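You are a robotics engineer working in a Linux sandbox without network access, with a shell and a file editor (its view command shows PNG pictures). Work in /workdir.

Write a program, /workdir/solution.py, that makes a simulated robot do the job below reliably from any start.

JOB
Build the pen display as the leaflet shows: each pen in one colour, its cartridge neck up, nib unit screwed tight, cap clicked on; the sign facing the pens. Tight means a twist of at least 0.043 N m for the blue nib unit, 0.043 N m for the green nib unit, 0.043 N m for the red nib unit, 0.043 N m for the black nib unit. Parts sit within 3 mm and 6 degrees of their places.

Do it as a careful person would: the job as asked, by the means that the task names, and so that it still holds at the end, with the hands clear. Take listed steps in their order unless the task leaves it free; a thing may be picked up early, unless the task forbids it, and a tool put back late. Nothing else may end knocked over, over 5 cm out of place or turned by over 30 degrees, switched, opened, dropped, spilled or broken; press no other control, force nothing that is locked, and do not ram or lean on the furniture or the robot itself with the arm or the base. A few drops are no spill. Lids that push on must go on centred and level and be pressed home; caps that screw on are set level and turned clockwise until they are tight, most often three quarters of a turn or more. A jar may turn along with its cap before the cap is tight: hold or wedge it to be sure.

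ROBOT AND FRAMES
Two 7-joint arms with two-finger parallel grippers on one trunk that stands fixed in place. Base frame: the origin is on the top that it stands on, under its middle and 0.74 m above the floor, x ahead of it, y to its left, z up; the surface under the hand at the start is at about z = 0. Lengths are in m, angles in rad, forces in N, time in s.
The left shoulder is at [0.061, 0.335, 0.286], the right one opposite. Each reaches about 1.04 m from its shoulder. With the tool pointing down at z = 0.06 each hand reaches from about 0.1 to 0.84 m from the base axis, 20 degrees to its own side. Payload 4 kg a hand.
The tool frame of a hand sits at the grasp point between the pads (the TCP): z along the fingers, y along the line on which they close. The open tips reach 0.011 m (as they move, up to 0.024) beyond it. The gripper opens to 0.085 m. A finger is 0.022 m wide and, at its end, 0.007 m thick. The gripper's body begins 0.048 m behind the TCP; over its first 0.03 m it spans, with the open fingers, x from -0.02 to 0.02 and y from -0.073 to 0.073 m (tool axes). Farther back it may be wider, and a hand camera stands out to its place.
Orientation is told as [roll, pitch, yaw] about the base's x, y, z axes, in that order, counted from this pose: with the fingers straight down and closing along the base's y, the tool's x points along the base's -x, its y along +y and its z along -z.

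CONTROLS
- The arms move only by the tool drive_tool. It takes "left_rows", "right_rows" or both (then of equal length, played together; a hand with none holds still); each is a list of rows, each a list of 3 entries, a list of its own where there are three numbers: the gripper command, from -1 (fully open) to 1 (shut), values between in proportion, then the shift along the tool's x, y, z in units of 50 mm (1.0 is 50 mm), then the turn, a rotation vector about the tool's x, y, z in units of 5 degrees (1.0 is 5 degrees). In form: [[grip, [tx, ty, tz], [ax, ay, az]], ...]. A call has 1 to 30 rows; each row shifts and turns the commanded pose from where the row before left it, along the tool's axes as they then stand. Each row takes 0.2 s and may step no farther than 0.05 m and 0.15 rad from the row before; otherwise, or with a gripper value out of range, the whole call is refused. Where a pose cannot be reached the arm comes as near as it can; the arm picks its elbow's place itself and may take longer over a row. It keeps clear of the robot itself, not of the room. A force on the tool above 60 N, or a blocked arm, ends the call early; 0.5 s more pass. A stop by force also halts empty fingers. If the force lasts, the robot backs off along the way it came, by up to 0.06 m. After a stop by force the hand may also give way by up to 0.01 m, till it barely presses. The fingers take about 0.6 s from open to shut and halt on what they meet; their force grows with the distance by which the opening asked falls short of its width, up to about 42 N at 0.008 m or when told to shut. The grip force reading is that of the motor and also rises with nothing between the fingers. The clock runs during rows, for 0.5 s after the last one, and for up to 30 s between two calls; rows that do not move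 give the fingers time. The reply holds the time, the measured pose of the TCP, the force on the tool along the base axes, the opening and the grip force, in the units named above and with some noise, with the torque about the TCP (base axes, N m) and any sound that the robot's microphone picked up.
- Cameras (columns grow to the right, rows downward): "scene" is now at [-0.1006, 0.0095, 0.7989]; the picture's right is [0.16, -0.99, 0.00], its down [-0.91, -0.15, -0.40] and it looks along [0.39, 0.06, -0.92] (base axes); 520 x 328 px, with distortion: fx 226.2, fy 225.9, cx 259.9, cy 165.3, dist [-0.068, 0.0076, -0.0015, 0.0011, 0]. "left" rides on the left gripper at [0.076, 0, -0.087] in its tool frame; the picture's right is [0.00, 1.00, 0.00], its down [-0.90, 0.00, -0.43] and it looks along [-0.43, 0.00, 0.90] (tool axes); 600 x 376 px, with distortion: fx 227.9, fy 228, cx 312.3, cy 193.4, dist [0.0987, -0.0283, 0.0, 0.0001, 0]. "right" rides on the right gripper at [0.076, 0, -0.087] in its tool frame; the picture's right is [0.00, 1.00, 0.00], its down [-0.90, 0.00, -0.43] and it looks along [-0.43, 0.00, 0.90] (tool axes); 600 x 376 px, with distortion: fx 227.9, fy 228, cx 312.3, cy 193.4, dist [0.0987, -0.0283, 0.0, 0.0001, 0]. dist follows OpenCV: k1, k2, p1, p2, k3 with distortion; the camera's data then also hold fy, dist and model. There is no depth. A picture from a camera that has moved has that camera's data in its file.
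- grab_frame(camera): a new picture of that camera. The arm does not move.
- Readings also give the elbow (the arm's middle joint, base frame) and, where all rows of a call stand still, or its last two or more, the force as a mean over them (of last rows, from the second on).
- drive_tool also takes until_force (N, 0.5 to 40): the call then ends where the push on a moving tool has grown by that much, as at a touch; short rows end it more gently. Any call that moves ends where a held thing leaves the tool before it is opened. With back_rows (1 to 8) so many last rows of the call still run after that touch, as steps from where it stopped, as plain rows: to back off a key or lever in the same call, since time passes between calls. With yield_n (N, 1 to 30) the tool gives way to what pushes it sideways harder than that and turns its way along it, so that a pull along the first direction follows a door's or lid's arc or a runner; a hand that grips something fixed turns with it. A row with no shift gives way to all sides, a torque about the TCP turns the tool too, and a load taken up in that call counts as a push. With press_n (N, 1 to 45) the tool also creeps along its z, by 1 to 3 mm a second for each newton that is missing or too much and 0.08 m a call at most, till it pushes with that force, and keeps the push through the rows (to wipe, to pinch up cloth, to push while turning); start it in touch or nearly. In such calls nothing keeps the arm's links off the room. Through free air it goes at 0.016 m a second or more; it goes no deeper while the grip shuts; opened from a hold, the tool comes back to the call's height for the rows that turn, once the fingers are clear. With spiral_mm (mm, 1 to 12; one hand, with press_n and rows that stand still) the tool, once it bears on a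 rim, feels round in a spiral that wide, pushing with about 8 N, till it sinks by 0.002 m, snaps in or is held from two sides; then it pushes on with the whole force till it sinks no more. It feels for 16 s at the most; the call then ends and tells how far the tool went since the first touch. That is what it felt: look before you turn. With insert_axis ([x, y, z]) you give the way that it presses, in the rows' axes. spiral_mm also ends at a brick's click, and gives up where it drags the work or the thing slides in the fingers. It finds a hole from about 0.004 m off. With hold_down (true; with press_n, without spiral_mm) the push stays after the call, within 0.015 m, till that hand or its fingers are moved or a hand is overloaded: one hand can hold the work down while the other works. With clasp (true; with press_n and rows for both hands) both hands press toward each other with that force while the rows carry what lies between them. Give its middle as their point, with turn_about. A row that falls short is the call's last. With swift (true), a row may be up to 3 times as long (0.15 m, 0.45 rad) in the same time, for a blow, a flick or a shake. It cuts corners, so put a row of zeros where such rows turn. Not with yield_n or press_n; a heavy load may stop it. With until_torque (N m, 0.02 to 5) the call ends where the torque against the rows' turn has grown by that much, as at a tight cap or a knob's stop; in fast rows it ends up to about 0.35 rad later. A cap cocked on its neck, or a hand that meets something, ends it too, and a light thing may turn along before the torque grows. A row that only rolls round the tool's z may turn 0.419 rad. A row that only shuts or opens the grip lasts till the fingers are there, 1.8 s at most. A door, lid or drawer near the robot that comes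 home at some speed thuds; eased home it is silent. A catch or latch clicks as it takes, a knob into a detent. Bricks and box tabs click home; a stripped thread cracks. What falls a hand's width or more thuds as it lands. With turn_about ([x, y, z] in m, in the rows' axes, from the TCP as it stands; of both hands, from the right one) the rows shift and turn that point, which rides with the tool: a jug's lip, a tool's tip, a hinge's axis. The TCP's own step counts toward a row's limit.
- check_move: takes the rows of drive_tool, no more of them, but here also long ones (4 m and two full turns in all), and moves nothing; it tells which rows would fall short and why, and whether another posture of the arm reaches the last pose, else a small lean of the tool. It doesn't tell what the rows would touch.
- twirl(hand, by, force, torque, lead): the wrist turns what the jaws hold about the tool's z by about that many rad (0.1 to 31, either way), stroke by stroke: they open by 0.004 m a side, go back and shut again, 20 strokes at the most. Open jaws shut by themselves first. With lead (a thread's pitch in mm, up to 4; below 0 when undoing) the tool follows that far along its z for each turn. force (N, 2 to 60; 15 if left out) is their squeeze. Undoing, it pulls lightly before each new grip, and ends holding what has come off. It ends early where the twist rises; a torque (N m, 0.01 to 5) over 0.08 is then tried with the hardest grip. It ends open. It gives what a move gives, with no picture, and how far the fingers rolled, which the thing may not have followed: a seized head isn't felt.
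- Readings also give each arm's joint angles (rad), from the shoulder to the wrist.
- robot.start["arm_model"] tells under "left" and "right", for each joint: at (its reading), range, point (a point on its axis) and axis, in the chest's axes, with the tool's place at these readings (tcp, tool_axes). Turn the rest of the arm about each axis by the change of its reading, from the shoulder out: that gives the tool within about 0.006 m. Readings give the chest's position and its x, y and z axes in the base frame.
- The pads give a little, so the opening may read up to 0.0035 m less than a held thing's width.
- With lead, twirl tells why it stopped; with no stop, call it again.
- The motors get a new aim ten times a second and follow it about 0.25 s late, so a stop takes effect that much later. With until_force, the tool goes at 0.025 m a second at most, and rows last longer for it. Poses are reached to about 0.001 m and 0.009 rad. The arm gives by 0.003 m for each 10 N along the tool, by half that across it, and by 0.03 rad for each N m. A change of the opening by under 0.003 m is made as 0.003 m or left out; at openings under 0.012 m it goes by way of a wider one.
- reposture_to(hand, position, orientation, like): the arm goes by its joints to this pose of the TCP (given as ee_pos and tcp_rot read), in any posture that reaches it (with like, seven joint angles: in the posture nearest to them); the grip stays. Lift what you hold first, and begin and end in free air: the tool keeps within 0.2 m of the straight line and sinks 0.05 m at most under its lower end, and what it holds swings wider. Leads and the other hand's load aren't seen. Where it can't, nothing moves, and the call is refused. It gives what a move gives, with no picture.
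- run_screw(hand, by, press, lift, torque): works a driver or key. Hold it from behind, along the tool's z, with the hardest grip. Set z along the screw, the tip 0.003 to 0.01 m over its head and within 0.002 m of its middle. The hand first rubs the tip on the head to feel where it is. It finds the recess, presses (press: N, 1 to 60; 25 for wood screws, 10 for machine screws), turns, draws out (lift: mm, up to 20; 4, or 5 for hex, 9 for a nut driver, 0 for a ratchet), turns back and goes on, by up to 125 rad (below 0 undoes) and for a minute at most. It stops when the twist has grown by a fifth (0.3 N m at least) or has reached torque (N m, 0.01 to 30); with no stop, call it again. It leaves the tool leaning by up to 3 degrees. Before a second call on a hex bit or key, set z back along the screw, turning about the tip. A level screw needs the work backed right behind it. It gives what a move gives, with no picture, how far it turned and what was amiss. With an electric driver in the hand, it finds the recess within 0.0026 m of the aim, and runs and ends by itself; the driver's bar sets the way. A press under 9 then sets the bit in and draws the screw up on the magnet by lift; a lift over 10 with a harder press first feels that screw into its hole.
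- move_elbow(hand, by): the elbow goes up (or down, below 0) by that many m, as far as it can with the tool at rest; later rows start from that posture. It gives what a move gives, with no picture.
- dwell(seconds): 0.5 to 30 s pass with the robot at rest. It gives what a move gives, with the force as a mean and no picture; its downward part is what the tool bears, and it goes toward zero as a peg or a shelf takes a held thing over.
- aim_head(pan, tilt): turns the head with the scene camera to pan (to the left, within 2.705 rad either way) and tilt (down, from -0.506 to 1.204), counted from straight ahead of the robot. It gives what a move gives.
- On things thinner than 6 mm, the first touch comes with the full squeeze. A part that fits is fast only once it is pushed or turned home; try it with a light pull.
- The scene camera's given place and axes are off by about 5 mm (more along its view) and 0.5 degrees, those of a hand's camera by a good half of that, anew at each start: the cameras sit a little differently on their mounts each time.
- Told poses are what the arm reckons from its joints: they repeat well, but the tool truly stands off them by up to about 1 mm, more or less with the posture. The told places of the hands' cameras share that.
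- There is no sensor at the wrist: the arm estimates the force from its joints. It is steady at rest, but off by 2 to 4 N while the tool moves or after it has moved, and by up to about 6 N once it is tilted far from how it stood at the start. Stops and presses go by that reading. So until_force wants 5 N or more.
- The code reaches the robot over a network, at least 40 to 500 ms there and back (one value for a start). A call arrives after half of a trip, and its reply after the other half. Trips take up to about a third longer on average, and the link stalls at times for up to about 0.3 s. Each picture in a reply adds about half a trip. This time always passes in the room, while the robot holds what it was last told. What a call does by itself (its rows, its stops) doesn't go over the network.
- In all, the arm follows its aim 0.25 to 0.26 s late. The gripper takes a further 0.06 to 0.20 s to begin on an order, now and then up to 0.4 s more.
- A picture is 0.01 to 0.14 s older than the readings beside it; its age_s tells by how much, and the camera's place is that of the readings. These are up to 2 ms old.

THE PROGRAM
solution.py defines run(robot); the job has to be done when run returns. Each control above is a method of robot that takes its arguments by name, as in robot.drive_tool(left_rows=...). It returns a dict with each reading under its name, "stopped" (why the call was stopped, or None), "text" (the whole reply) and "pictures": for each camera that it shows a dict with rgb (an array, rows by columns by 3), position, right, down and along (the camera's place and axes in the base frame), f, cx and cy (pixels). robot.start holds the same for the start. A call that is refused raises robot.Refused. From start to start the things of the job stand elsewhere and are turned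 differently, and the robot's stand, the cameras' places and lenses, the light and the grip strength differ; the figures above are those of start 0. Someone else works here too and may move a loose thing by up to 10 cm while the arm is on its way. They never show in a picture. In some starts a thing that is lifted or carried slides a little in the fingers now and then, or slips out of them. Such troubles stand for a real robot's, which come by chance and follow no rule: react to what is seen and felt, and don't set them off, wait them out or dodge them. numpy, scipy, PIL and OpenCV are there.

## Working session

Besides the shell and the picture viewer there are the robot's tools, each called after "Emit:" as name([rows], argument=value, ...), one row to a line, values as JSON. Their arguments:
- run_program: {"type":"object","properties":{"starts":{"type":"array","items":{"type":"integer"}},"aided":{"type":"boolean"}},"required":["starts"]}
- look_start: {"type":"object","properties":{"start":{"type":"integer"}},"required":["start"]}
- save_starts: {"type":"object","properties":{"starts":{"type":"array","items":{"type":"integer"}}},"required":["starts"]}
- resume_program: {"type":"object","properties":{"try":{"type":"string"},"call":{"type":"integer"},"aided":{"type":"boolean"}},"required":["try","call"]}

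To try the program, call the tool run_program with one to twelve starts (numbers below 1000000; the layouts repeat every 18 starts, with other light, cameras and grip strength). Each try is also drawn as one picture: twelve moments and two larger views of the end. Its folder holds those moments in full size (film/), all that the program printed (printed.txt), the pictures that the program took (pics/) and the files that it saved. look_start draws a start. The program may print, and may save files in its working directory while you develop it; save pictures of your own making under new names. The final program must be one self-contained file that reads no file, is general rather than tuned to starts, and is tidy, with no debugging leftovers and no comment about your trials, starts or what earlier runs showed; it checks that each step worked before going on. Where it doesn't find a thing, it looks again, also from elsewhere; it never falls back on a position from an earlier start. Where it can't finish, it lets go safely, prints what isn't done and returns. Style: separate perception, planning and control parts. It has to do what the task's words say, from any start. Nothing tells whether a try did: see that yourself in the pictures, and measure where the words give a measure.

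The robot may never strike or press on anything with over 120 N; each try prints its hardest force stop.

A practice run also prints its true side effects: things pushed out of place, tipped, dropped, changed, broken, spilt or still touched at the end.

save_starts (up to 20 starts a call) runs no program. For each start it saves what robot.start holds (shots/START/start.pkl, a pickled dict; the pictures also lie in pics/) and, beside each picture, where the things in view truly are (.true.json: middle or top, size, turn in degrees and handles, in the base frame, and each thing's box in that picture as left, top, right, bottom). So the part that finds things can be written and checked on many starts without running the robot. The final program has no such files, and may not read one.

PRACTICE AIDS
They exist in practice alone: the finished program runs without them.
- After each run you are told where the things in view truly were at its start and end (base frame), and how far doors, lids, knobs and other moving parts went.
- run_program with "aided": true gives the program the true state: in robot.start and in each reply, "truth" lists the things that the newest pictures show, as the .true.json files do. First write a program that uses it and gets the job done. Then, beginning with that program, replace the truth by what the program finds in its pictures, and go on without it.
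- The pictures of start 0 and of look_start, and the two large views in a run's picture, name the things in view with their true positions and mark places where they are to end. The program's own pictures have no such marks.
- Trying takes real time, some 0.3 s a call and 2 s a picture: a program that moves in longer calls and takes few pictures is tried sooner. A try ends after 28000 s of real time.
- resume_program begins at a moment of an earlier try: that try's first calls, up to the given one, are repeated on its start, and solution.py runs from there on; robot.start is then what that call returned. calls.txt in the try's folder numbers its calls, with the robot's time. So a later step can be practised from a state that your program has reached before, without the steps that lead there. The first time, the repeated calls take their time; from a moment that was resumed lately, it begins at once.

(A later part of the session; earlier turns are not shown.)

```bash
cd /workdir; cat dev/src/44_grasps* dev/src/50_control*
```

```text
STAND_OFF = 75 * MM
STATION = np.array([0.33, 0, 0.26])
AMPLE = 4 * MM


@dataclass(frozen=True, eq=False)
class Grip:
    """A way to hold a part: the tool's pose in the part's frame, and a cost for how far it is from the best way."""
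    cost: float
    tool: np.ndarray
    width: float
    opening: float

    def tips(self):
        """Points around the ends of the open fingers, in the part's frame."""
        return transform(self.tool, [(x, side * (self.opening / 2 + y), fingertip(self.opening))
                                     for x in np.linspace(-11, 11, 5) * MM for y in (0, 7.5 * MM) for side in (-1, 1)])


@dataclass
class Grasp:
    """A grip applied to a part where it is, with the room that the fingers have there."""
    cost: float
    hand: object
    tool: np.ndarray
    grip: Grip
    room: float


def top_grip(kind, extra=0.0, yaw=0.0, pitch=0.0):
    """The tool's pose over a part's upper end, the fingers closing along a direction, and the width that they meet."""
    height = kind.top_grip + extra
    width = kind.width(height, kind.length)
    return (pose_along(Z * height, -Z, heading(yaw + np.pi / 2)) @ turn(Y * pitch) @ shift(-Z * fingertip(width)), width)


def yaws_of(kind):
    return np.linspace(0, 2 * np.pi, kind.flats or 12, endpoint=False)


def upright_in_hand(place):
    return axis(place)[2] < -np.cos(42 * DEG) and abs(axis(place)[1]) < 0.1


def takeover(kind, place, gap):
    """The other hand's pose, in the holding tool's frame, for taking a part by its upper end; None without room."""
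    holder = [Thing('gripper', gripper(round(gap / MM)), np.eye(4)), Thing('wrist', WRIST, np.eye(4))]
    for extra in np.array([0, 2, 4, 6]) * MM:
        tool, width = top_grip(kind, extra, np.pi / 2)
        tool = pose_along(origin(place), axis(place), Y) @ tool
        poses = [tool @ shift(-Z * back) for back in (0, 0.02)]
        points = np.vstack([swept(poses, tool_points(round(width / MM) + more, True)) for more in (0, 14)])
        if clearance(points, holder, 2.5 * MM) > 2.4 * MM:
            return tool
    return None


@functools.cache
def top_grips(kind):
    """The ways to take a part by its upper end. Leaning ones serve where an upright hand can't reach."""
    return [Grip(extra / 4 + abs(pitch) / 12 + (spare < 12), *top_grip(kind, extra * MM, yaw, pitch * DEG),
                 kind.width(kind.top_grip, kind.length) + spare * MM)
            for extra, yaw, pitch, spare in itertools.product((0, 4), yaws_of(kind), range(-36, 37, 12), (14, 8))]


@functools.cache
def side_grips(kind):
    """The ways to pinch a part from the side, its frame's x pointing down. The best leave its upper end free."""
    grips, best = [], min(kind.top_grip - 14 * MM, kind.length / 2)
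    heights = best + np.array([0, -3, -6, -10, -16, 3, 8, 14, 20, 27]) * MM
    for height, pitch, depth, flip in itertools.product(heights, (0, 15, -15, 30, -30), (6, 3.5, 1.5), (1, -1)):
        width = kind.width(height - 11 * MM, height + 11 * MM)
        if not -3 * MM < height < kind.length - 3 * MM or (depth == 1.5) != (width < 8 * MM) or width < 6 * MM:
            continue
        tool = (pose_along(Z * height, X, flip * Z) @ turn(Y * pitch * DEG)
                @ shift(Z * (depth * MM - fingertip(width))))
        blocking = takeover(kind, inverse(tool), width) is None
        cost = abs(height - best) / (10 * MM) + abs(pitch) / 20 + (depth == 3.5) + 6 * blocking
        for roll, spare, aside in itertools.product((0, 15, -15, 30, -30), (16, 11, 7), (0, 2.5, -2.5)):
            if spare > 7 or not aside:
                grips.append(Grip(cost + abs(roll) / 15 + (16 - spare) / 6 + abs(aside) / 3,
                                  turn(Z * roll * DEG) @ tool @ shift(Y * aside * MM), width, width + spare * MM))
    return grips


def crowding(room):
    """The cost of leaving the fingers little room."""
    return 0.5 * ((AMPLE - room) / MM) ** 2


def rough_grasps(kind, pose, things, most=np.inf):
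    """Grips on a part, judged by the room at the fingertips alone: least cost, own cost, grip and tool pose."""
    frames = [(pose, top_grips(kind))]
    if axis(pose)[2] < 0.8 and kind is not SIGN:
        frames.append((pose_along(origin(pose), axis(pose), -Z), side_grips(kind)))
    options = []
    for frame, grips in frames:
        grips = [grip for grip in grips if grip.cost < most]
        tools, tips = frame @ [grip.tool for grip in grips], transform(frame, [grip.tips for grip in grips])
        rooms = clearances(tips.reshape(-1, 3), things, AMPLE).reshape(len(grips), -1).min(1)
        rooms = np.minimum(rooms, tips[..., 2].min(1) + 1.5 * MM)
        tilts = np.arccos(np.clip(-tools[:, 2, 2], -1, 1)) / DEG
        costs = [grip.cost for grip in grips] + np.maximum(tilts - 15, 0) / 15
        options += [(costs[i] + crowding(rooms[i]), costs[i], grips[i], tools[i])
                    for i in np.flatnonzero((rooms > 0) & (tilts < 50))]
    return sorted(options, key=lambda option: option[0])


def room_for(tool, grip, things):
    """How far the fingers stay from other things as they come in and close."""
    wide, shut = (tool_points(round(gap / MM), True) for gap in (grip.opening, grip.width))
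    room = AMPLE
    for points, back in ((wide, 0), (shut, 0), (wide, 0.012), (wide, 0.03), (wide, 0.05)):
        points = transform(tool @ shift(-Z * back), points)
        room = clearance(points, things, min(room, points[:, 2].min() + 1.5 * MM))
        if room < 0:
            break
    return room


def effort(hand, tool):
    """The cost of working at a pose with a hand, which should keep to its own side."""
    return awkwardness(hand, tool) + 20 * max(-hand.side * origin(tool)[1], 0)


def seat_yaws(kind):
    return [0.0] if kind is SIGN else yaws_of(kind)


def can_seat(hand, kind, seat, place):
    return any(awkwardness(hand, seat @ turn(Z * yaw) @ inverse(place)) < np.inf for yaw in seat_yaws(kind))


def plan_grasps(hands, part, seat, things, tried=()):
    """The best few ways to pick a part up on its way to a seat, the best first."""
    kind, found = part.kind, []
    near = [thing for thing in things if np.linalg.norm(thing.centre - part.centre) < thing.shape.radius + 0.3]
    takers = [hand.other for hand in hands if can_seat(hand.other, kind, seat, inverse(top_grip(kind)[0]))]
    for least, cost, grip, tool in rough_grasps(kind, part.pose, near):
        if len(found) > 5 and least > found[5].cost:
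            break
        able = [hand for hand in hands if least + effort(hand, tool) < (found[5].cost if len(found) > 5 else np.inf)
                and hand.arm.ease(tool @ shift(-Z * STAND_OFF)) > 0]
        if not able or (room := room_for(tool, grip, near)) < 0:
            continue
        repeats = sum(np.abs(tool - other)[:3, :3].max() < 0.2 and distance(tool, other) < 8 * MM for other in tried)
        for hand in able:
            place = inverse(grip.tool)
            direct = can_seat(hand, kind, seat, place) if upright_in_hand(place) else hand.other in takers
            total = cost + crowding(room) + effort(hand, tool) + 3 * repeats + 8 * (not direct)
            found.append(Grasp(total, hand, tool, grip, room))
        found.sort(key=lambda grasp: grasp.cost)
    return found[:12]


def gripped(place, kind, gap):
    """A part's place once the fingers have closed and turned its flats, or else a barrel's corners, to them."""
    place = centred(pose_along(origin(place), axis(place), Y if place[1, 0] > 0 else -Y))
    return place @ turn(Z * 30 * DEG * (kind is BARREL and gap > 18 * MM))


def drag_moves(part, things):
    """Level shifts that take a lying part to where it is easier to grasp, the best first."""
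    body = transform(part.pose, part.shape.hull(4 * MM))
    body = body[body[:, 2] > body[:, 2].min() + 5 * MM]
    leeway, options = min(clearance(body, things, AMPLE), 0) - 0.7 * MM, []
    for angle in np.arctan2(axis(part.pose)[1], axis(part.pose)[0]) + np.arange(0, 360, 15) * DEG:
        for steps in range(1, 25):
            move = steps * 4 * MM * heading(angle)
            if clearance(body + move, things, AMPLE) < leeway:
                break
            if steps in (2, 3, 5, 8, 12, 17, 24):
                grasps = rough_grasps(part.kind, shift(move) @ part.pose, things, 2.5)
                options += [(cost + steps / 8, move) for cost, *_ in grasps[:1]]
    return [move for _, move in sorted(options, key=lambda option: option[0])]


def plan_drags(hands, part, things):
    """Ways to draw a hemmed-in part out with the shut fingertips on its back: hand, tool's pose and stroke."""
    along = unit(axis(part.pose) * [1, 1, 0])
    low, high, radius, *_ = max(part.kind.profile, key=lambda section: section[2] + (section[1] - section[0]) / 20)
    crest = transform(part.pose, Z * (low + high) / 2 * MM) + Z * radius * MM
    near = [thing for thing in things if np.linalg.norm(thing.centre - crest) < thing.shape.radius + 0.35]
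    touches = []
    for yaw, lean, aside in itertools.product(yaws_of(CAP), (0, 20, -20, 35, -35), (0, 7, -7)):
        frame = pose_along(crest, -Z, transform(turn(Z * yaw), along)) @ turn(X * lean * DEG)
        tool = frame @ shift([aside * MM, -np.sign(lean) * 7.5 * MM, -fingertip(0)])
        touches += [(effort(hand, tool) + abs(lean) / 10 + abs(aside) / 7 + 2 * abs(np.cos(yaw)), hand, tool)
                    for hand in hands if hand.arm.ease(shift(Z * STAND_OFF) @ tool) > 0]
    for move in drag_moves(part, near)[:12]:
        stroke = 2 * move - (move @ along) * along      # across its axis it rolls, half as far as the fingers go
        for cost, hand, tool in sorted(touches, key=lambda touch: touch[0]):
            poses = [shift(share * stroke - 2 * MM * Z) @ tool for share in np.linspace(0, 1, 5)]
            if cost + awkwardness(hand, poses[-1]) < np.inf and all(
                    clearance(transform(pose, tool_points(0, True)), near, AMPLE) > 1 * MM for pose in poses):
                yield hand, tool, stroke
                break


def offering(hand):
    """The pose in which a hand holds its part out at the station, for the other hand to see or to take."""
    place = hand.held.place
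    if upright_in_hand(place):
        return pose_along(STATION, [0, -hand.side, -1], X) @ shift(-origin(place))
    lean = np.arccos(-axis(place)[2]) / 2
    inward = np.array([0, -hand.side * np.sin(lean), -np.cos(lean)])
    return pose_along(STATION, inward, np.sign(axis(place)[0]) * Z) @ shift(-origin(place))


def seatings(hands, kind, seat, place, opening, things):
    """The hands, and the turns about its axis, with which a part at a place in the fingers can be brought to a seat."""
    options = []
    for hand, yaw in itertools.product(hands, seat_yaws(kind)):
        tool = seat @ turn(Z * yaw) @ inverse(place)
        room = clearance(transform(tool, tool_points(round(opening / MM), True)), things, 20 * MM)
        cost = max(awkwardness(hand, shift(Z * rise) @ tool) for rise in (0, 0.08)) + (20 - room / MM) / 8
        if room > 2 * MM and cost < np.inf:
            options.append((cost + 5 * distance(hand.pose, tool), hand, yaw))
    return [option[1:] for option in sorted(options, key=lambda option: option[0])]


def free_places(hand, things):
    """Poses of the tool that bring its part to rest on a clear bit of the table, the nearest first."""
    part = hand.held
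    along = Z if upright_in_hand(part.place) else X
    level = pose_along(np.zeros(3), along, Y) @ inverse(pose_along(origin(part.place), axis(part.place), Y))
    level = level if level[2, 2] < 0 else turn(X * np.pi) @ level
    hull = transform(level @ part.place, part.shape.hull(4 * MM))
    level = shift(-np.r_[hull.mean(0)[:2], hull[:, 2].min()]) @ level
    spots = np.mgrid[0.16:0.45:0.02, -0.5:0.51:0.02, :1].reshape(3, -1).T
    room = clearances(spots + 5 * MM * Z, things, 0.075)
    costs = np.linalg.norm(spots - origin(hand.pose), axis=1) + 20 * (0.075 - room)
    tools = [shift(spot) @ turn(Z * yaw) @ level for spot in spots[np.argsort(costs)[:24:3]] for yaw in yaws_of(BARREL)]
    body = np.vstack([tool_points(round(hand.gap / MM) + 12, False), transform(part.place, part.shape.hull(4 * MM))])
    return [tool for tool in tools if awkwardness(hand, tool) < 2 and clearance(transform(tool, body), things, 0.01) > 0.005]


# ======================================================================================================
# Control
# ======================================================================================================

TOOL_DOWN = np.diag([-1.0, 1, -1])
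EMPTY_GAP = 1.2 * MM
ELBOW_UP = [0, 0.3, 0, 1.7, 0, 1.1, 0]


class Setback(Exception):
    """A step didn't work out. What is known is up to date, and the work can be taken up again from there."""


class Hand:
    """One arm with its gripper and camera: its readings and its elementary moves."""

    def __init__(self, robot, readings, name):
        self.robot, self.readings, self.name = robot, readings, name
        self.side = 1 if name == 'left' else -1
        self.arm = Arm(readings['arm_model'][name], np.array(readings['chest position']))
        self.home = pose_along([0.33, self.side * 0.3, 0.36], -Z, X)
        self.parking = pose_along([0.27, self.side * 0.56, 0.36], -Z, heading(self.side * 30 * DEG))
        self.mount, self.command, self.held, self.other, self.heard = Mount(), -1.0, None, None, ''

    @property
    def pose(self):
        pose = shift(self.readings[self.name + '_ee_pos'])
        pose[:3, :3] = Rotation.from_euler('xyz', self.readings[self.name + '_tcp_rot']).as_matrix() @ TOOL_DOWN
        return pose

    @property
    def joints(self):
        return np.array(self.readings[self.name + '_joint angles'])

    @property
    def gap(self):
        return float(np.clip(self.readings[self.name + '_finger_gap'], 0, OPEN_GAP))

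    def call(self, control, **arguments):
        """Calls the robot, and notices if a part has left either hand meanwhile."""
        reply = getattr(self.robot, control)(**arguments)
        self.readings.update(reply)
        self.heard += str(reply.get('heard', ''))
        note_reply(self, control, reply)  # DEV
        for hand in (self, self.other):
            if hand.held and hand.gap < EMPTY_GAP:
                part, hand.held = hand.held, None
                part.put(None)
                raise Setback(f'the {part.name} slipped out of the fingers')
        return reply

    def drive(self, rows, **options):
        return self.call('drive_tool', **{self.name + '_rows': rows}, **options)

    def move(self, poses, **options):
        """Drives through the poses; gives the reason if the move was stopped on the way."""
        for first in range(0, len(poses), 30):
            chunk = poses[first:first + 30]
            previous = poses[first - 1] if first else self.pose
            steps = [inverse(a) @ b for a, b in zip([previous] + chunk, chunk)]
            rows = [[self.command, (origin(s) / 0.05).tolist(), (rotation_of(s) / (5 * DEG)).tolist()] for s in steps]
            stopped = self.drive(rows, **options)['stopped']
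            if stopped:
                return stopped
        return None

    def line(self, goal, step=0.03, **options):
        return self.move(interpolate(self.pose, goal, step), **options)

    def off(self, goal):
        """How far the tool stands off a pose, a degree counting as a millimetre."""
        return max(distance(self.pose, goal), np.linalg.norm(rotation_of(inverse(goal) @ self.pose)) / DEG * MM)

    def settle(self, goal, way=-Z):
        """Comes up to a pose nearby in ever shorter moves the same way, which keeps the joints' friction the same."""
        for back in (22 * MM, 11 * MM, 4 * MM, 0):
            if self.line(shift(-way * back) @ goal, 0.02):
                raise Setback(f'the {self.name} hand met something')
            note('   settle', (origin(self.pose) - origin(goal) + way * back) / MM, rotation_of(self.pose @ inverse(goal)) / DEG)  # DEV
        if self.off(goal) > 3 * MM:
            raise Setback(f'the {self.name} hand fell short')

    def feel(self, goal, force=6):
        """Goes slowly toward a pose; True if it touched something on the way."""
        return bool(self.line(goal, 2.5 * MM, until_force=force))

    def rise(self, height):
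        self.line(shift(Z * height) @ self.pose, 0.02)

    def withdraw(self, length=STAND_OFF):
        self.line(self.pose @ shift(-Z * length), 0.02)

    def wait(self, rows, **options):
        return self.drive([[self.command, [0, 0, 0], [0, 0, 0]]] * rows, **options)

    def open(self, gap):
        """Lets go of whatever the hand holds and sets its opening; at zero it grips."""
        self.held, command = None, float(np.clip(1 - 2 * gap / OPEN_GAP, -1, 1))
        if command != self.command:
            self.command = command
            self.wait(1)

    def view(self):
        self.call('dwell', seconds=0.5)
        picture = self.robot.grab_frame(camera=self.name)['pictures'][self.name]
        return View(picture, self.mount, [(hand.pose, hand.gap) for hand in (self, self.other)])

    def travel(self, goal, things, then=()):
        """Goes to a pose on a way that is free of the things; False if there is none."""
        route = plan_route(self, goal, list(then), things)
        if route is None:
            return False
        if self.move(route[1]) or self.off(goal) > 10 * MM:
            self.go_home()
            raise Setback(f'the {self.name} arm did not get where it was sent')
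        if self.arm.lean(self.joints) > 0.5:
            self.call('move_elbow', hand=self.name, by=0.3)
        return True

    def go_home(self):
        """Brings the arm back to its usual posture by its joints, high over the table."""
        self.rise(max(0.3 - origin(self.pose)[2], 0.02))
        orientation = Rotation.from_matrix(self.home[:3, :3] @ TOOL_DOWN).as_euler('xyz')
        try:
            self.call('reposture_to', hand=self.name, position=origin(self.home).tolist(),
                      orientation=orientation.tolist(), like=ELBOW_UP)
        except self.robot.Refused:
            self.line(pose_along(origin(self.home), -Z, self.pose[:3, 0] + 0.1 * X))
```

```bash
cd /workdir; cat dev/src/52_eyes* dev/src/54_skills*
```

```text
UNSEEN = Thing('whatever stands on the table', Shape([box((0, 800), (-800, 800), (0, 115), 'grey')]), np.eye(4))
OVERVIEW = {'left': ((0.34, 0.4), (0.34, 0.2), (0.34, 0.2), (0.3, 0), (0.3, 0)),
            'right': ((0.3, -0.45), (0.3, -0.25), (0.46, -0.45), (0.34, -0.25), (0.3, -0.05), (0.3, -0.05))}
SWEEP = ((0.3, -0.2), (0.3, -0.45), (0.3, 0.05), (0.3, 0.3), (0.45, -0.1), (0.15, -0.1), (0.35, 0.5))


class Lookout:
    """Moves the hands about the table and looks through their cameras, to keep the scene up to date."""

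    def __init__(self, robot):
        readings = dict(robot.start)
        self.hands = self.left, self.right = [Hand(robot, readings, name) for name in ('left', 'right')]
        self.left.other, self.right.other = self.right, self.left
        self.scene = Scene()

    def reach(self, hand, goal, then=()):
        unseen = [UNSEEN] if self.scene.part(SIGN, 'teal').last_seen is None else []
        return hand.travel(goal, self.scene.known(hand.held) + unseen, then)

    def park(self, hand):
        """Takes a hand out of the other's way."""
        if distance(hand.pose, hand.parking) > 0.03 and not self.reach(hand, hand.parking):
            hand.withdraw(0.05)
            if not self.reach(hand, hand.parking):
                hand.go_home()
                self.reach(hand, hand.parking)
        if not hand.held:
            hand.open(OPEN_GAP)

    def look(self, hand, targets, height, seen_from=()):
        """Views of places from a height above them, each from another side; those out of reach are left out."""
        self.park(hand.other)
        views, sides = [], list(seen_from)
        for target in targets:
            target = np.r_[target, 0][:3]
            options = outlooks(hand, target, self.scene.known(hand.held), height, [target + side for side in sides[-3:]])
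            if any(self.reach(hand, tool) for tool in options[:16]):
                views.append(hand.view())
                sides.append(views[-1].eye - target)
        return views

    def nearest_hand(self, place):
        """The empty hand that can best look at a place."""
        return min(self.hands, key=lambda hand: bool(hand.held) - hand.side * place[1] + 0.2 * distance(hand.pose, shift(
            np.r_[place[:2], 0.2])))

    def survey(self):
        """Finds the furniture, calibrates both cameras on the stand and finds the parts."""
        scene, views = self.scene, []
        for hand in self.hands:
            hand.line(shift([0.38, origin(hand.pose)[1], 0.36]) @ shift(-origin(hand.pose)) @ hand.pose, 0.045)
        for hand in self.hands:
            views += self.look(hand, OVERVIEW[hand.name], 0.34)
        if not all([scene.find_furniture(thing, views) for thing in scene.furniture[:2]]):
            raise Setback('the stand and the leaflet were not both seen')
        for hand in (self.right, self.left):
            for _ in range(3):
                close = self.look(hand, [scene.stand.centre] * 4, 0.23)
                scene.find_furniture(scene.stand, close[-2:])
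                if scene.calibrate(hand.mount, close):
                    break
            views += close
        for thing in scene.furniture[1:]:
            scene.find_furniture(thing, views)
        if scene.rack.place is None or scene.board.place is None:
            raise Setback('the rack and the peg board were not both seen')
        views += self.look(self.left, [scene.rack.centre] * 3, 0.23)
        scene.follow(scene.rack, views[-3:])
        scene.find([part for part in scene.parts if part.kind in (BARREL, CARTRIDGE, SIGN)], views, anywhere=False)
        around = [(0.11, 0.07), (0.11, -0.07), (0, -0.09), (-0.11, -0.07), (-0.11, 0.07), (0, 0.09)]
        close = self.look(self.right, transform(scene.board.pose, np.c_[around, np.zeros(6)]), 0.21)
        for thing in (scene.stand, scene.board, scene.tray):
            if thing.place is not None:
                scene.follow(thing, close)
        scene.find([part for part in scene.parts if part.place is None], views + close)

    def recover_stand(self):
        """Looks for the stand after it wasn't seen where it had been."""
        stand = self.scene.stand
        self.scene.follow(stand, self.look(self.nearest_hand(stand.centre), [stand.centre] * 2, 0.3))

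    def search(self, part):
        """Looks for a part where it was last seen, then all over the table."""
        places = [] if part.last_seen is None else [part.last_seen[:2]]
        for place in places + sorted(SWEEP, key=lambda place: np.linalg.norm(place - places[0]) if places else 0):
            hand = self.nearest_hand(place)
            self.park(hand)
            views = self.look(hand, np.add(place, [(0, 0), (0, 0.04), (0, -0.04), (0, 0)]), 0.23)
            self.scene.review(np.r_[place, 0], views, part, 0.15)
            self.scene.find([other for other in self.scene.parts if other.place is None], views)
            if part.place is not None:
                return
        raise Setback(f'the {part.name} was not found')

    def inspect(self, hand):
        """Measures with the other camera how a part sits upright in a hand.

        It is seen across the fingers and along them; the second view, in which the fingers centre it, shows by how
        much the two arms disagree.
        """
        part, viewer, station = hand.held, hand.other, offering(hand)
        self.park(viewer)
        if not self.reach(hand, station):
            raise Setback(f'the {part.name} could not be held out')
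        target, toward = transform(part.pose, Z * part.kind.top_grip / 2), unit([0, -hand.side, 1])
        eyes = [target + toward * (part.shape.high[1] + away) for away in (0.16, 0.18, 0.21)]
        if not any(self.reach(viewer, looking(eye, target, top)) for eye in eyes for top in (X, X + Z)):
            raise Setback(f'the {part.name} could not be looked at')
        first, tool = viewer.view(), hand.pose
        place, score = fit_held([first], [tool], part, IN_FINGERS)
        note('inspect', part.name, score, place_change(part.place, place))  # DEV
        if score < FAINT:
            raise Setback(f'the {part.name} was not made out in the fingers')
        part.place = place
        if self.reach(hand, station @ turn(Z * np.sign(station[:3, 1] @ toward) * -90 * DEG)):
            seen, score = fit_held([viewer.view()], [hand.pose], part, ACROSS_FINGERS)
            if score > FAINT:
                disagreement = hand.pose @ seen @ inverse(centred(seen)) @ inverse(hand.pose)
                place = fit_held([first], [disagreement @ tool], part, IN_FINGERS)[0]
            note('inspect2', score, place_change(centred(seen), seen), place_change(part.place, place))  # DEV
        part.place = centred(place)


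HOVER, ASIDE = 30 * MM, 22 * MM
HOME_WITHIN = 11 * MM
TIGHT = 0.1
THREAD_LEAD_MM, THREAD_TURNS = 2, 3


class Worker(Lookout):
    """The skills of the two hands."""

    def __init__(self, robot):
        super().__init__(robot)
        self.tried = {part: [] for part in self.scene.parts}

    def grasps(self, part, hands=None):
        return plan_grasps(hands or self.hands, part, self.scene.seat(part), self.scene.known(part), self.tried[part])

    def approach(self, hand, part, stand_offs):
        """Goes to the first of some poses in front of a part that can be reached, and looks at the part afresh."""
        views = []
        self.park(hand.other)
        if not part.carrier:
            side = origin(stand_offs[0][0] @ CAMERA_IN_TOOL) - part.centre
            views += self.look(hand, [part.centre], 0.17, [side])
        if not any(self.reach(hand, outer, [inner]) for outer, inner in stand_offs):
            self.tried[part] += [inner for _, inner in stand_offs[:3]]
            raise Setback(f'there was no way to the {part.name}')
        views.append(hand.view())
        self.scene.review(part.centre, views, part)
        if not self.scene.confirm(part, views):
            raise Setback(f'the {part.name} was not where it had been seen')

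    def come_near(self, hand, outer, inner):
        """Goes to a pose in front of a part, unless the hand is about there already; False if there is no way."""
        return hand.off(outer) < 12 * MM and hand.arm.follow(hand.joints, interpolate(hand.pose, inner)) or self.reach(
            hand, outer, [inner])

    def pick(self, part):
        """Picks a part up, or else makes room around it."""
        grasps = self.grasps(part)
        if self.hemmed_in(part, grasps):
            return self.draw_out(part)
        hand = grasps[0].hand
        hand.open(min(hand.gap, OPEN_GAP) if origin(hand.pose)[2] < 0.15 and hand.gap < 0.04 else grasps[0].grip.opening)
        self.approach(hand, part, [(grasp.tool @ shift(-Z * STAND_OFF), grasp.tool) for grasp in grasps
                                   if grasp.hand is hand])
        grasps = self.grasps(part, [hand])
        if self.hemmed_in(part, grasps):
            return self.draw_out(part)
        for grasp in grasps:
            if self.come_near(hand, grasp.tool @ shift(-Z * STAND_OFF), grasp.tool):
                return self.take(part, grasp)
        raise Setback(f'there was no way to the {part.name}')

    def hemmed_in(self, part, grasps):
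        lying = axis(part.pose)[2] < 0.5 and part.kind is not SIGN
        if not grasps and not lying:
            raise Setback(f'no grasp was found for the {part.name}')
        cramped = not grasps or grasps[0].room < 1.5 * MM and len(self.tried[part]) % 3 < 2
        return lying and cramped and (not grasps or any(plan_drags(self.hands, part, self.scene.known(part))))

    def take(self, part, grasp):
        hand, tool, grip = grasp.hand, grasp.tool, grasp.grip
        note('take', part.name, hand.name, grasp.cost, grasp.room / MM, grip.cost, grip.opening / MM)  # DEV
        self.tried[part].append(tool)
        hand.open(grip.opening)
        hand.settle(tool @ shift(-Z * 35 * MM), axis(tool))
        if hand.feel(tool, 8) and distance(hand.pose, tool) > 2 * MM:
            hand.withdraw()
            raise Setback(f'the fingers met something on the way to the {part.name}')
        hand.open(0)
        note('shut', hand.gap / MM, grip.width / MM, origin(inverse(tool) @ hand.pose) / MM)  # DEV
        if not max(grip.width - 5.7 * MM, EMPTY_GAP) < hand.gap < grip.width + 5.7 * MM:
            hand.open(grip.opening)
            hand.withdraw()
            raise Setback(f'the fingers did not close on the {part.name}')
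        standing = axis(part.pose)[2] > 0.9
        part.put(hand.pose @ gripped(inverse(hand.pose) @ part.pose, part.kind, hand.gap), hand)
        hand.held = part
        if standing:
            hand.rise(0.09)
        else:
            hand.withdraw(0.09)

    def draw_out(self, part):
        """Draws a part that lies against something into the open, with the shut fingertips on its back."""
        drags = list(itertools.islice(plan_drags(self.hands, part, self.scene.known(part)), 4))
        if not drags:
            raise Setback(f'the {part.name} is hemmed in')
        hand = drags[0][0]
        self.approach(hand, part, [(shift(Z * STAND_OFF) @ tool, tool) for drawer, tool, _ in drags if drawer is hand])
        hand.open(0)
        for _, tool, stroke in plan_drags([hand], part, self.scene.known(part)):
            if self.come_near(hand, shift(Z * STAND_OFF) @ tool, tool):
                self.tried[part].append(tool)
                hand.settle(shift(Z * 8 * MM) @ tool)
                touched = hand.line(shift(-Z * 5 * MM) @ tool, 1 * MM, until_force=5)
                note('drag', part.name, hand.name, stroke / MM, (origin(hand.pose) - origin(tool)) / MM)  # DEV
                if touched and origin(hand.pose)[2] < origin(tool)[2] + 3 * MM:
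                    hand.line(shift(stroke) @ hand.pose, 3 * MM, until_force=20)
                hand.rise(STAND_OFF)
                part.put(shift(stroke / 3) @ part.pose)
                self.scene.confirm(part, self.look(hand, [part.centre] * 2, 0.17))
                return
        raise Setback(f'there was no way to the {part.name}')

    def hand_over(self, giver):
        """Passes a part that is held from the side to the other hand, which takes it by its upper end."""
        part, taker = giver.held, giver.other
        self.park(taker)
        if not self.reach(giver, offering(giver)):
            raise Setback(f'the {part.name} could not be held out')
        views = [giver.view()]
        part.place = fit_held(views, [giver.pose], part, IN_FINGERS)[0]
        width = top_grip(part.kind)[1]
        taker.open(width + 14 * MM)
        for _ in range(2):
            if (relative := takeover(part.kind, part.place, giver.gap)) is None:
                return
            tools = sorted((giver.pose @ relative @ turn(Z * roll) for roll in (0, np.pi)),
                           key=lambda tool: awkwardness(taker, tool))
            tool = next((tool for tool in tools if self.come_near(taker, tool @ shift(-Z * 0.065), tool)), None)
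            if tool is None:
                raise Setback(f'the {taker.name} hand could not get to the {part.name}')
            if len(views) == 1:
                views.append(taker.view())
                place, score = fit_held(views, [giver.pose] * 2, part, IN_FINGERS + [0, 0.5 * MM, 0, 0, 0, 0])
                note('handover', part.name, score, place_change(part.place, place))  # DEV
                part.place = place
        taker.settle(tool @ shift(-Z * 38 * MM), axis(tool))
        if taker.feel(tool, 8) and distance(taker.pose, tool) > 5 * MM:
            taker.withdraw()
            raise Setback(f'the {taker.name} hand met something on the way to the {part.name}')
        taker.open(0)
        note('shut', taker.gap / MM, width / MM, origin(inverse(tool) @ taker.pose) / MM)  # DEV
        if not width - 4 * MM < taker.gap < width + 5.7 * MM:
            taker.open(width + 14 * MM)
            taker.withdraw()
            raise Setback(f'the {taker.name} hand did not get hold of the {part.name}')
        part.put(taker.pose @ gripped(inverse(taker.pose) @ part.pose, part.kind, taker.gap), taker)
        giver.held, taker.held = None, part
        giver.open(giver.gap + 25 * MM)
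        giver.withdraw()

    def set_down(self, hand):
        """Puts what a hand holds down on a free bit of the table."""
        part = hand.held
        self.park(hand.other)
        for tool in free_places(hand, self.scene.known(part)):
            if self.reach(hand, shift(Z * STAND_OFF) @ tool, [tool]):
                hand.line(shift(Z * 15 * MM) @ tool)
                hand.feel(shift(-Z * 4 * MM) @ tool)
                part.put(part.pose)
                hand.open(hand.gap + 14 * MM)
                hand.withdraw()
                return
        raise Setback(f'there was no free place for the {part.name}')

    def hover(self, hands, part, place, opening):
        """Brings a hand over a seat as if it held the part at a place in its fingers, and looks at the seat afresh.

        Gives the hand, its view, and the pose in which it would have the part at the seat.
        """
        scene, kind = self.scene, part.kind
        above = shift(Z * (kind.entry - kind.seat + HOVER))
        for hand, yaw in seatings(hands, kind, scene.seat(part), place, opening, scene.known(part)):
            self.park(hand.other)
            tool = scene.seat(part) @ turn(Z * yaw) @ inverse(place)
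            if any(self.reach(hand, above @ tool @ shift(Y * aside), [tool]) for aside in (ASIDE, -ASIDE, 0)):
                view = hand.view()
                if not scene.follow(scene.stand, [view]):
                    self.recover_stand()
                    raise Setback('the stand was not where it had been seen')
                if kind in (CARTRIDGE, NIB, CAP):
                    scene.follow_barrel(part.colour, view)
                fresh = scene.seat(part) @ turn(Z * yaw) @ inverse(place)
                note('hover', hand.name, (origin(fresh) - origin(tool)) / MM)  # DEV
                if distance(fresh, tool) > 10 * MM:
                    raise Setback('the stand had been moved')
                return hand, view, fresh
        raise Setback(f'there was no way to the place of the {part.name}')

    def set_in(self, hand):
        """Lowers the part that a hand holds upright into its seat and lets go of it."""
        part, scene = hand.held, self.scene
        for _ in range(2):
            self.inspect(hand)
            _, view, tool = self.hover([hand], part, part.place, hand.gap + 12 * MM)
            if not has_slid(part, view):
                break
        entry = shift(Z * (part.kind.entry - part.kind.seat + 4 * MM)) @ tool
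        hand.settle(entry)
        hand.feel(shift(-Z * 3 * MM) @ tool)
        note('lowered', part.name, (origin(hand.pose) - origin(tool)) / MM)  # DEV
        if origin(hand.pose)[2] - origin(tool)[2] > HOME_WITHIN:
            hand.wait(2, press_n=8, spiral_mm=3, insert_axis=(-hand.pose[2, :3]).tolist())
            note('spiral', (origin(hand.pose) - origin(tool)) / MM, hand.readings['text'][:300])  # DEV
        if origin(hand.pose)[2] - origin(tool)[2] > HOME_WITHIN:
            hand.rise(origin(entry)[2] - origin(hand.pose)[2] + HOVER)
            raise Setback(f'the {part.name} did not go in')
        part.put(shift(Z * 6 * MM * (part.kind is NIB)) @ tool @ part.place, scene.stand)
        hand.open(hand.gap + 12 * MM)
        hand.withdraw()

    def screw(self, nib):
        """Screws a nib unit that sits on its barrel tight."""
        grip, width = top_grip(NIB)
        hand, view, tool = self.hover(self.hands, nib, inverse(grip), width + 12 * MM)
        hand.open(width + 12 * MM)
        height = origin(nib.pose)[2] - origin(self.scene.seat(nib))[2]
        hand.settle(shift(Z * (height + 25 * MM)) @ tool)
        if hand.feel(shift(Z * height) @ tool, 8):
            hand.withdraw()
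            raise Setback(f'the fingers met something on the way to the {nib.name}')
        nib.put(self.scene.seat(nib), self.scene.stand)
        stops = 0
        for angle in (2 * np.pi * THREAD_TURNS + 3, 3, 3, 3, 3):
            reply = hand.call('twirl', hand=hand.name, by=angle, force=20, torque=TIGHT, lead=THREAD_LEAD_MM)
            note('twirl', reply['fingers rolled'], reply['stopped'], hand.gap / MM, (origin(hand.pose) - origin(tool)) / MM)  # DEV
            stops = stops + 1 if 'twist' in (reply['stopped'] or '') and (not stops or reply['fingers rolled'] < 0.5) else 0
            if stops == 2:
                break
        hand.command = 1 - 2 * hand.gap / OPEN_GAP
        hand.withdraw()
        if stops < 2:
            raise Setback(f'the {nib.name} did not come tight')

    def press(self, part):
        """Presses a part home with the shut fingertips; a cap until it clicks."""
        place = inverse(pose_along(Z * (part.kind.length + fingertip(0)), -Z, Y))
        hand, _, tool = self.hover(self.hands, part, place, 0)
        hand.open(0)
        hand.settle(shift(Z * (origin(part.pose)[2] - origin(self.scene.seat(part))[2] + 10 * MM)) @ tool)
        hand.heard = ''
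        hand.feel(shift(-Z * 4 * MM) @ tool)
        for force in (15, 25, 35, 45) if part.kind is CAP else (15,):
            if 'snap' not in hand.heard and origin(hand.pose)[2] > origin(tool)[2] - 4 * MM:
                hand.wait(8, press_n=force)
                note('press', force, hand.heard, (origin(hand.pose) - origin(tool)) / MM)  # DEV
        hand.rise(STAND_OFF)
        part.put(self.scene.seat(part), self.scene.stand)
        return 'snap' in hand.heard
```

```bash
cd /workdir; cat dev/src/60_job*; cat dev/prelude.py dev/build.py; sed -n 150,200p runs/014_start0/log.txt | cut -c1-200
```

```text
# ======================================================================================================
# The job
# ======================================================================================================

PATIENCE = 14


class Job:
    """Works through the leaflet's steps in their order, and checks each before the next."""

    def __init__(self, robot):
        self.worker = Worker(robot)
        self.scene = self.worker.scene
        self.fastened, self.done = set(), set()
        self.effort = dict.fromkeys(self.scene.parts, 0)

    def advance(self, part):
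        """Takes the next step toward having a part in its place."""
        worker, hand = self.worker, part.carrier
        if part.place is None:
            worker.search(part)
        elif part.carrier is self.scene.stand:
            if part.kind is NIB:
                worker.screw(part)
            elif not worker.press(part) and part.kind is CAP:
                raise Setback(f'the {part.name} did not click')
            self.fastened.add(part)
        elif hand not in worker.hands:
            worker.pick(part)
        elif upright_in_hand(part.place) and can_seat(hand, part.kind, self.scene.seat(part), part.place):
            hand.heard = ''
            worker.set_in(hand)
            if part.kind not in (NIB, CAP) or 'snap' in hand.heard:
                self.fastened.add(part)
        elif not upright_in_hand(part.place) and takeover(part.kind, part.place, hand.gap) is not None:
            worker.hand_over(hand)
        else:
            worker.set_down(hand)

    def urgency(self, part):
        """A part in hand or on the stand comes first, then the one that is easiest to grasp."""
        if part.place is None:
            return 30 + 3 * self.effort[part]
        if part.carrier is self.scene.stand or part.carrier in self.worker.hands:
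            return -1
        return min((grasp.cost for grasp in self.worker.grasps(part)), default=25) + 3 * max(self.effort[part] - 2, 0)

    def check(self, parts):
        """Looks at a step's parts in the display from several sides."""
        scene = self.scene
        middle = np.mean([transform(scene.seat(part), part.kind.length * Z) for part in parts], axis=0)
        views = self.worker.look(self.worker.nearest_hand(middle), [middle] * 3, 0.19)
        if not scene.follow(scene.stand, views):
            self.worker.recover_stand()
            raise Setback('the stand was not where it had been seen')
        for part in parts:
            pose = scene.seated(part, views)
            if pose is not None and distance(pose, scene.seat(part)) < (1.5 if part.kind is NIB else 2.5) * MM:
                self.done.add(part)
            else:
                self.fastened.discard(part)
                part.put(pose, scene.stand if pose is not None else None)

    def complete(self, kind):
        """Carries out one step of the leaflet; False if a part's patience has run out."""
        parts = [part for part in self.scene.parts if part.kind is kind]
        while not self.done.issuperset(parts):
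            checkpoint(self)  # DEV
            left = [part for part in parts if part not in self.fastened]
            part = min(left, key=self.urgency) if left else min(parts, key=self.effort.get)
            self.effort[part] += 1
            if self.effort[part] > PATIENCE:
                return False
            try:
                note('==', part.name if left else 'check', self.effort[part])  # DEV
                self.advance(part) if left else self.check(parts)
            except Setback as setback:
                print(f'Setback: {setback}.')
        return True

    def carry_out(self):
        for _ in range(3):
            try:
                if resumed(self): break  # DEV
                self.worker.survey()
                break
            except Setback as setback:
                print(f'Setback: {setback}.')
        else:
            return
        for kind in LEAFLET_STEPS:
            if not self.complete(kind):
                return

    def wind_up(self):
        """Puts down whatever is still held, takes the hands clear and tells what isn't done."""
        for hand in sorted(self.worker.hands, key=lambda hand: not hand.held):
            for _ in range(3):
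                try:
                    if hand.held:
                        self.worker.set_down(hand)
                    self.worker.park(hand)
                    break
                except Setback as setback:
                    print(f'Setback: {setback}.')
        missing = [part.name for part in self.scene.parts if part not in self.done]
        print('Not done: ' + ', '.join(missing) + '.' if missing else 'The display is built.')


def run(robot):
    robot = watched(robot)  # DEV
    job = Job(robot)
    try:
        job.carry_out()
    except robot.Refused as refusal:
        print(f'The robot refused a call: {refusal}')
    job.wind_up()

# ---------------------------------------------------------------- development hooks
import pickle, time, os, traceback
np.set_printoptions(suppress=True, precision=2, linewidth=200)
cv2.setNumThreads(1)
LOG = open('log.txt', 'w'); DEVS = dict(calls=0, t=0.0, truth={}, views=[], states={}, job=None, t0=time.time())
KN = {BARREL: 'pen barrel', CARTRIDGE: 'ink cartridge', NIB: 'nib unit', CAP: 'pen cap', BOTTLE: 'ink bottle'}
def note(*a):
    LOG.write(f"{DEVS['calls']:4d} {DEVS['t']:6.1f} " + ' '.join(f'{x:.2f}' if isinstance(x, float) else str(x) for x in a) + '\n'); LOG.flush()
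_print = print
def print(*a):
    note('PRINT', *a); _print(f"[{DEVS['calls']}]", *a)
def tname(p): return 'pen sign' if p.kind is SIGN else p.colour + ' ' + KN[p.kind]
def part_error(part, pose):
    t = DEVS['truth'].get(tname(part)); c = transform(pose, part.shape.centre)
    return f'at {c * 1000} tilt {angle_between(axis(pose), Z) / DEG:.0f}' + (f" err {(c - t['centre']) * 1000} tt {t['tilt']}" if t else '')
def place_change(a, b):
    return f'd{(origin(b) - origin(a)) / MM} r{rotation_of(b @ inverse(a)) / DEG}'
def note_reply(hand, control, reply):
    extra = [l for l in reply['text'].split('\n') if 'heard' in l or 'out of reach' in l]
    st = reply['stopped']
    if extra or control in ('reposture_to', 'move_elbow') or (st and 'as much as was asked' not in st and 'twist' not in st):
        note('  !', hand.name, control, (st or '')[:160], [e[:100] for e in extra])
def snapshot(job):
    sc = job.scene
    return dict(things={t.name: (t.place, getattr(t.carrier, 'name', None), t.last_seen) for t in sc.things},
                hands={h.name: (h.mount.correction, h.mount.calibrated, h.command, h.held and h.held.name) for h in job.worker.hands},
                fastened=[p.name for p in job.fastened], done=[p.name for p in job.done], truth=dict(DEVS['truth']))
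def restore(job, st):
    by = {t.name: t for t in job.scene.things}; by.update({h.name: h for h in job.worker.hands})
    for n, (place, carrier, seen) in st['things'].items():
        by[n].place, by[n].carrier, by[n].last_seen = place, by.get(carrier), seen
    for n, (c, cal, cmd, held) in st['hands'].items():
        h = by[n]; h.mount.correction, h.mount.calibrated, h.command, h.held = c, cal, cmd, by.get(held)
    job.fastened = {by[n] for n in st['fastened']}; job.done = {by[n] for n in st['done']}; DEVS['truth'].update(st['truth'])
def dump():
    pickle.dump({k: DEVS[k] for k in ('views', 'states', 'model')}, open('state.pkl', 'wb'))
def checkpoint(job):
    DEVS['states'][DEVS['calls']] = snapshot(job); dump()
    if STOP and STOP(job): raise SystemExit
def resumed(job):
    DEVS['job'] = job
    if RESUME:
        restore(job, pickle.load(open(RESUME[0], 'rb'))['states'][RESUME[1]]); DEVS['calls'] = RESUME[1]
    return bool(RESUME)
class watched:
    def __init__(self, robot):
        self.robot, self.start, self.Refused = robot, dict(robot.start), robot.Refused
        if RESUME:
            m = pickle.load(open(RESUME[0], 'rb'))['model']
            for k in m: self.start.setdefault(k, m[k])
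        DEVS['model'] = {k: v for k, v in self.start.items() if k not in ('pictures', 'truth')}
    def __getattr__(self, name):
        def call(**k):
            r = getattr(self.robot, name)(**k); DEVS['calls'] += 1; DEVS['t'] = r.get('time_s', DEVS['t'])
            for t in r.get('truth', ()): DEVS['truth'][t['name']] = t
            if name == 'grab_frame':
                job = DEVS['job']; pic = {a: b for a, b in r['pictures'][k['camera']].items() if a != 'rgb'}
                DEVS['views'].append((DEVS['calls'], k['camera'], pic, {h.name: (h.pose, h.gap, h.joints) for h in job.worker.hands}, snapshot(job)))
            return r
        return call
_run = run
def run(robot):
    try: _run(robot)
    except SystemExit: pass
    except Exception: note(traceback.format_exc()); raise
    finally: dump(); note('real', time.time() - DEVS['t0'], 'cpu', time.process_time())
"""build.py final | dev [run call] [--stop expr]"""
import glob,sys
src=''.join(open(f).read() for f in sorted(glob.glob('/workdir/dev/src/*.py')))
a=sys.argv[1:]
if a[0]=='final':
    out=''.join(l for l in src.splitlines(True) if not l.rstrip().endswith('# DEV'))
else:
    stop='None'
    if '--stop' in a: i=a.index('--stop'); stop='lambda job: '+a[i+1]; a=a[:i]
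    res=(glob.glob(f'/workdir/runs/{a[1]}*')[0]+'/state.pkl',int(a[2])) if len(a)>1 else None
    out=src+f'\nRESUME={res!r}\nSTOP={stop}\n'+open('/workdir/dev/prelude.py').read()
compile(out,'solution.py','exec'); open('/workdir/solution.py','w').write(out); print(len(out.splitlines()),'lines')
 313  515.9    settle [-0.25 -0.3   0.8 ] [0.01 0.22 0.26]
 314  516.6    settle [ 0.54 -0.41 -0.2 ] [ 0.07 -0.27 -0.25]
 315  517.4    settle [-0.36  0.58 -0.2 ] [-0.05 -0.   -0.25]
 317  521.9 shut 6.70 6.80 [ 0.42 -0.32  0.2 ]
 318  523.4 == black cartridge 2
 322  530.6 inspect black cartridge 0.83 d[-0.22 -0.08 -0.2 ] r[ 0.01 -0.32 -0.  ]
 325  534.8 inspect2 0.71 d[0.   0.25 0.  ] r[-0.42  0.   -0.  ] d[-0.25 -0.08  0.05] r[ 0.01 -0.42 -0.  ]
 329  541.4 follow stand 1.00 [-0.23  0.35 -0.14]
 329  541.4 barrel 0.76 [ 0.01 -0.2  -0.03]
 329  541.4 hover left [-0.28 -0.01 -0.29]
 329  541.4 own view 0.49 [-0.21  4.72] d[ 0.29 -0.15 -9.68] r[ 0.01  0.41 -0.  ]
 333  549.5 inspect black cartridge 0.83 d[ 0.02 -0.01 -0.38] r[-0.01  0.1   0.  ]
 336  553.6 inspect2 0.70 d[ 0.   -0.41  0.  ] r[ 0.14 -0.    0.  ] d[ 0.43 -0.   -0.01] r[-0.01  0.13  0.  ]
 340  560.7 follow stand 1.00 [ 0.08  0.03 -0.01]
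 340  560.7 barrel 0.76 [-0.21 -0.21 -0.01]
 340  560.7 hover left [-0.03 -0.19  0.13]
 340  560.7 own view 0.54 [-0.52  4.71] d[ 0.29 -0.39 -9.65] r[ 0.08  0.48 -0.  ]
 341  561.8    settle [-0.05 -0.33  0.85] [-0.11 -0.01 -0.12]
 342  562.6    settle [-0.15  0.47 -0.85] [-0.04  0.08 -0.12]
 343  563.3    settle [-0.05 -0.23 -0.15] [ 0.02  0.17 -0.12]
 344  564.1    settle [ 0.45 -0.43  0.15] [ 0.12  0.11 -0.12]
 345  570.2 lowered black cartridge [0.75 0.37 1.85]
 347  572.5 real 576.21 cpu 12.61
```

```bash
cd /workdir; cat dev/rv.py; ls runs/014_start0 runs/014_start0/pics | head -80
```

```text
"""run viewer helpers"""
exec(open('/workdir/dev/lib.py').read())
class H:
    def __init__(s,name,pose,gap,joints,model):
        s.name,s.pose,s.gap,s.joints=name,pose,gap,joints; s.side=1 if name=='left' else -1; s.held=None
        s.arm=Arm(model['arm_model'][name],np.array(model['chest position'])); s.home=pose_along([.33,s.side*.3,.36],-Z,X)
class Run:
    def __init__(s,name):
        s.dir=glob.glob(f'/workdir/runs/{name}*')[0]; s.st=pickle.load(open(s.dir+'/state.pkl','rb')); s.V={v[0]:v for v in s.st['views']}
    def scene(s,call,state=None):
        _,cam,pic,hands,snap=s.V[call]; snap=state or snap
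        sc=Scene(); hs={n:H(n,*v,s.st['model']) for n,v in hands.items()}; by={t.name:t for t in sc.things}; by.update(hs)
        for n,(place,carrier,seen) in snap['things'].items(): by[n].place,by[n].carrier,by[n].last_seen=place,by.get(carrier),seen
        for n,h in hs.items(): h.held=by.get(snap['hands'][n][3]); h.other=hs['left' if n=='right' else 'right']
        sc.hands=hs; sc.by=by; sc.truth=snap['truth']; return sc
    def view(s,call):
        _,cam,pic,hands,snap=s.V[call]
        F=sorted(glob.glob(s.dir+'/pics/*.png'),key=lambda f:int(os.path.basename(f).split('_')[0])); n0=os.path.basename(F[0]).split('_')[0]
        F=[f for f in F if not os.path.basename(f).startswith('000_')][-len(s.V):]; f=[F[sorted(s.V).index(call)]]; assert cam in f[0]
        rgb=cv2.imread(f[0])[:,:,::-1].copy(); m=Mount(); m.correction,m.calibrated=s.st['views'][-1][4]['hands'][cam][:2]
        o='left' if cam=='right' else 'right'
        v=View({**pic,'rgb':rgb},m,[hands[cam][:2],hands[o][:2]]); v.rgb=rgb; v.cam=cam; v.call=call; return v
    def show(s,call,at=None,size=60,sc=5,items=None,after=False):
        v=s.view(call); S=s.scene(call,s.st['states'][min(k for k in s.st['states'] if k>=call)] if after else None)
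        if items is None: items=[(t.shape,t.pose) for t in S.known() if t.shape is not MAST and (t.centre-v.eye)@axis(v.pose)>0.05]
        im=draw(v,items,sc)
        if at is not None:
            P=S.by[at].centre if isinstance(at,str) and S.by[at].place is not None else S.by[at].last_seen if isinstance(at,str) else at
            x,y=np.clip(v.project(P),size,[600-size,376-size]).astype(int); im=im[(y-size)*sc:(y+size)*sc,(x-size)*sc:(x+size)*sc]
        return label(im,f'{call} {v.cam}')
if __name__=='__main__' and len(sys.argv)>2 and sys.argv[0].endswith('rv.py'):
    r=Run(sys.argv[1]); at=None if sys.argv[2]=='-' else sys.argv[2]; calls=[int(a) for a in sys.argv[3:]]
    calls=[min(r.V,key=lambda k:(abs(k-c),k)) for c in calls]
    sheet([r.show(c,at,sc=4,size=55) if at else r.show(c,sc=1 if len(calls)>4 else 2 if len(calls)<3 else 1) for c in calls],4 if at else 3 if len(calls)>2 else 1)
runs/014_start0:
calls.txt
film
film.png
log.txt
pics
printed.txt
solution.py
state.pkl

runs/014_start0/pics:
125_right.json
125_right.png
131_left.json
131_left.png
134_left.json
134_left.png
146_right.json
146_right.png
150_right.json
150_right.png
154_left.json
154_left.png
166_left.json
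166_left.png
178_right.json
178_right.png
182_right.json
182_right.png
186_left.json
186_left.png
198_left.json
198_left.png
210_right.json
210_right.png
213_right.json
213_right.png
218_left.json
218_left.png
232_left.json
232_left.png
235_left.json
235_left.png
239_left.json
239_left.png
243_left.json
243_left.png
248_left.json
248_left.png
260_right.json
260_right.png
263_right.json
263_right.png
268_left.json
268_left.png
278_left.json
278_left.png
281_left.json
281_left.png
285_left.json
285_left.png
288_left.json
288_left.png
299_left.json
299_left.png
302_left.json
302_left.png
306_left.json
306_left.png
310_left.json
310_left.png
321_right.json
321_right.png
325_right.json
325_right.png
329_left.json
329_left.png
333_right.json
333_right.png
336_right.json
```

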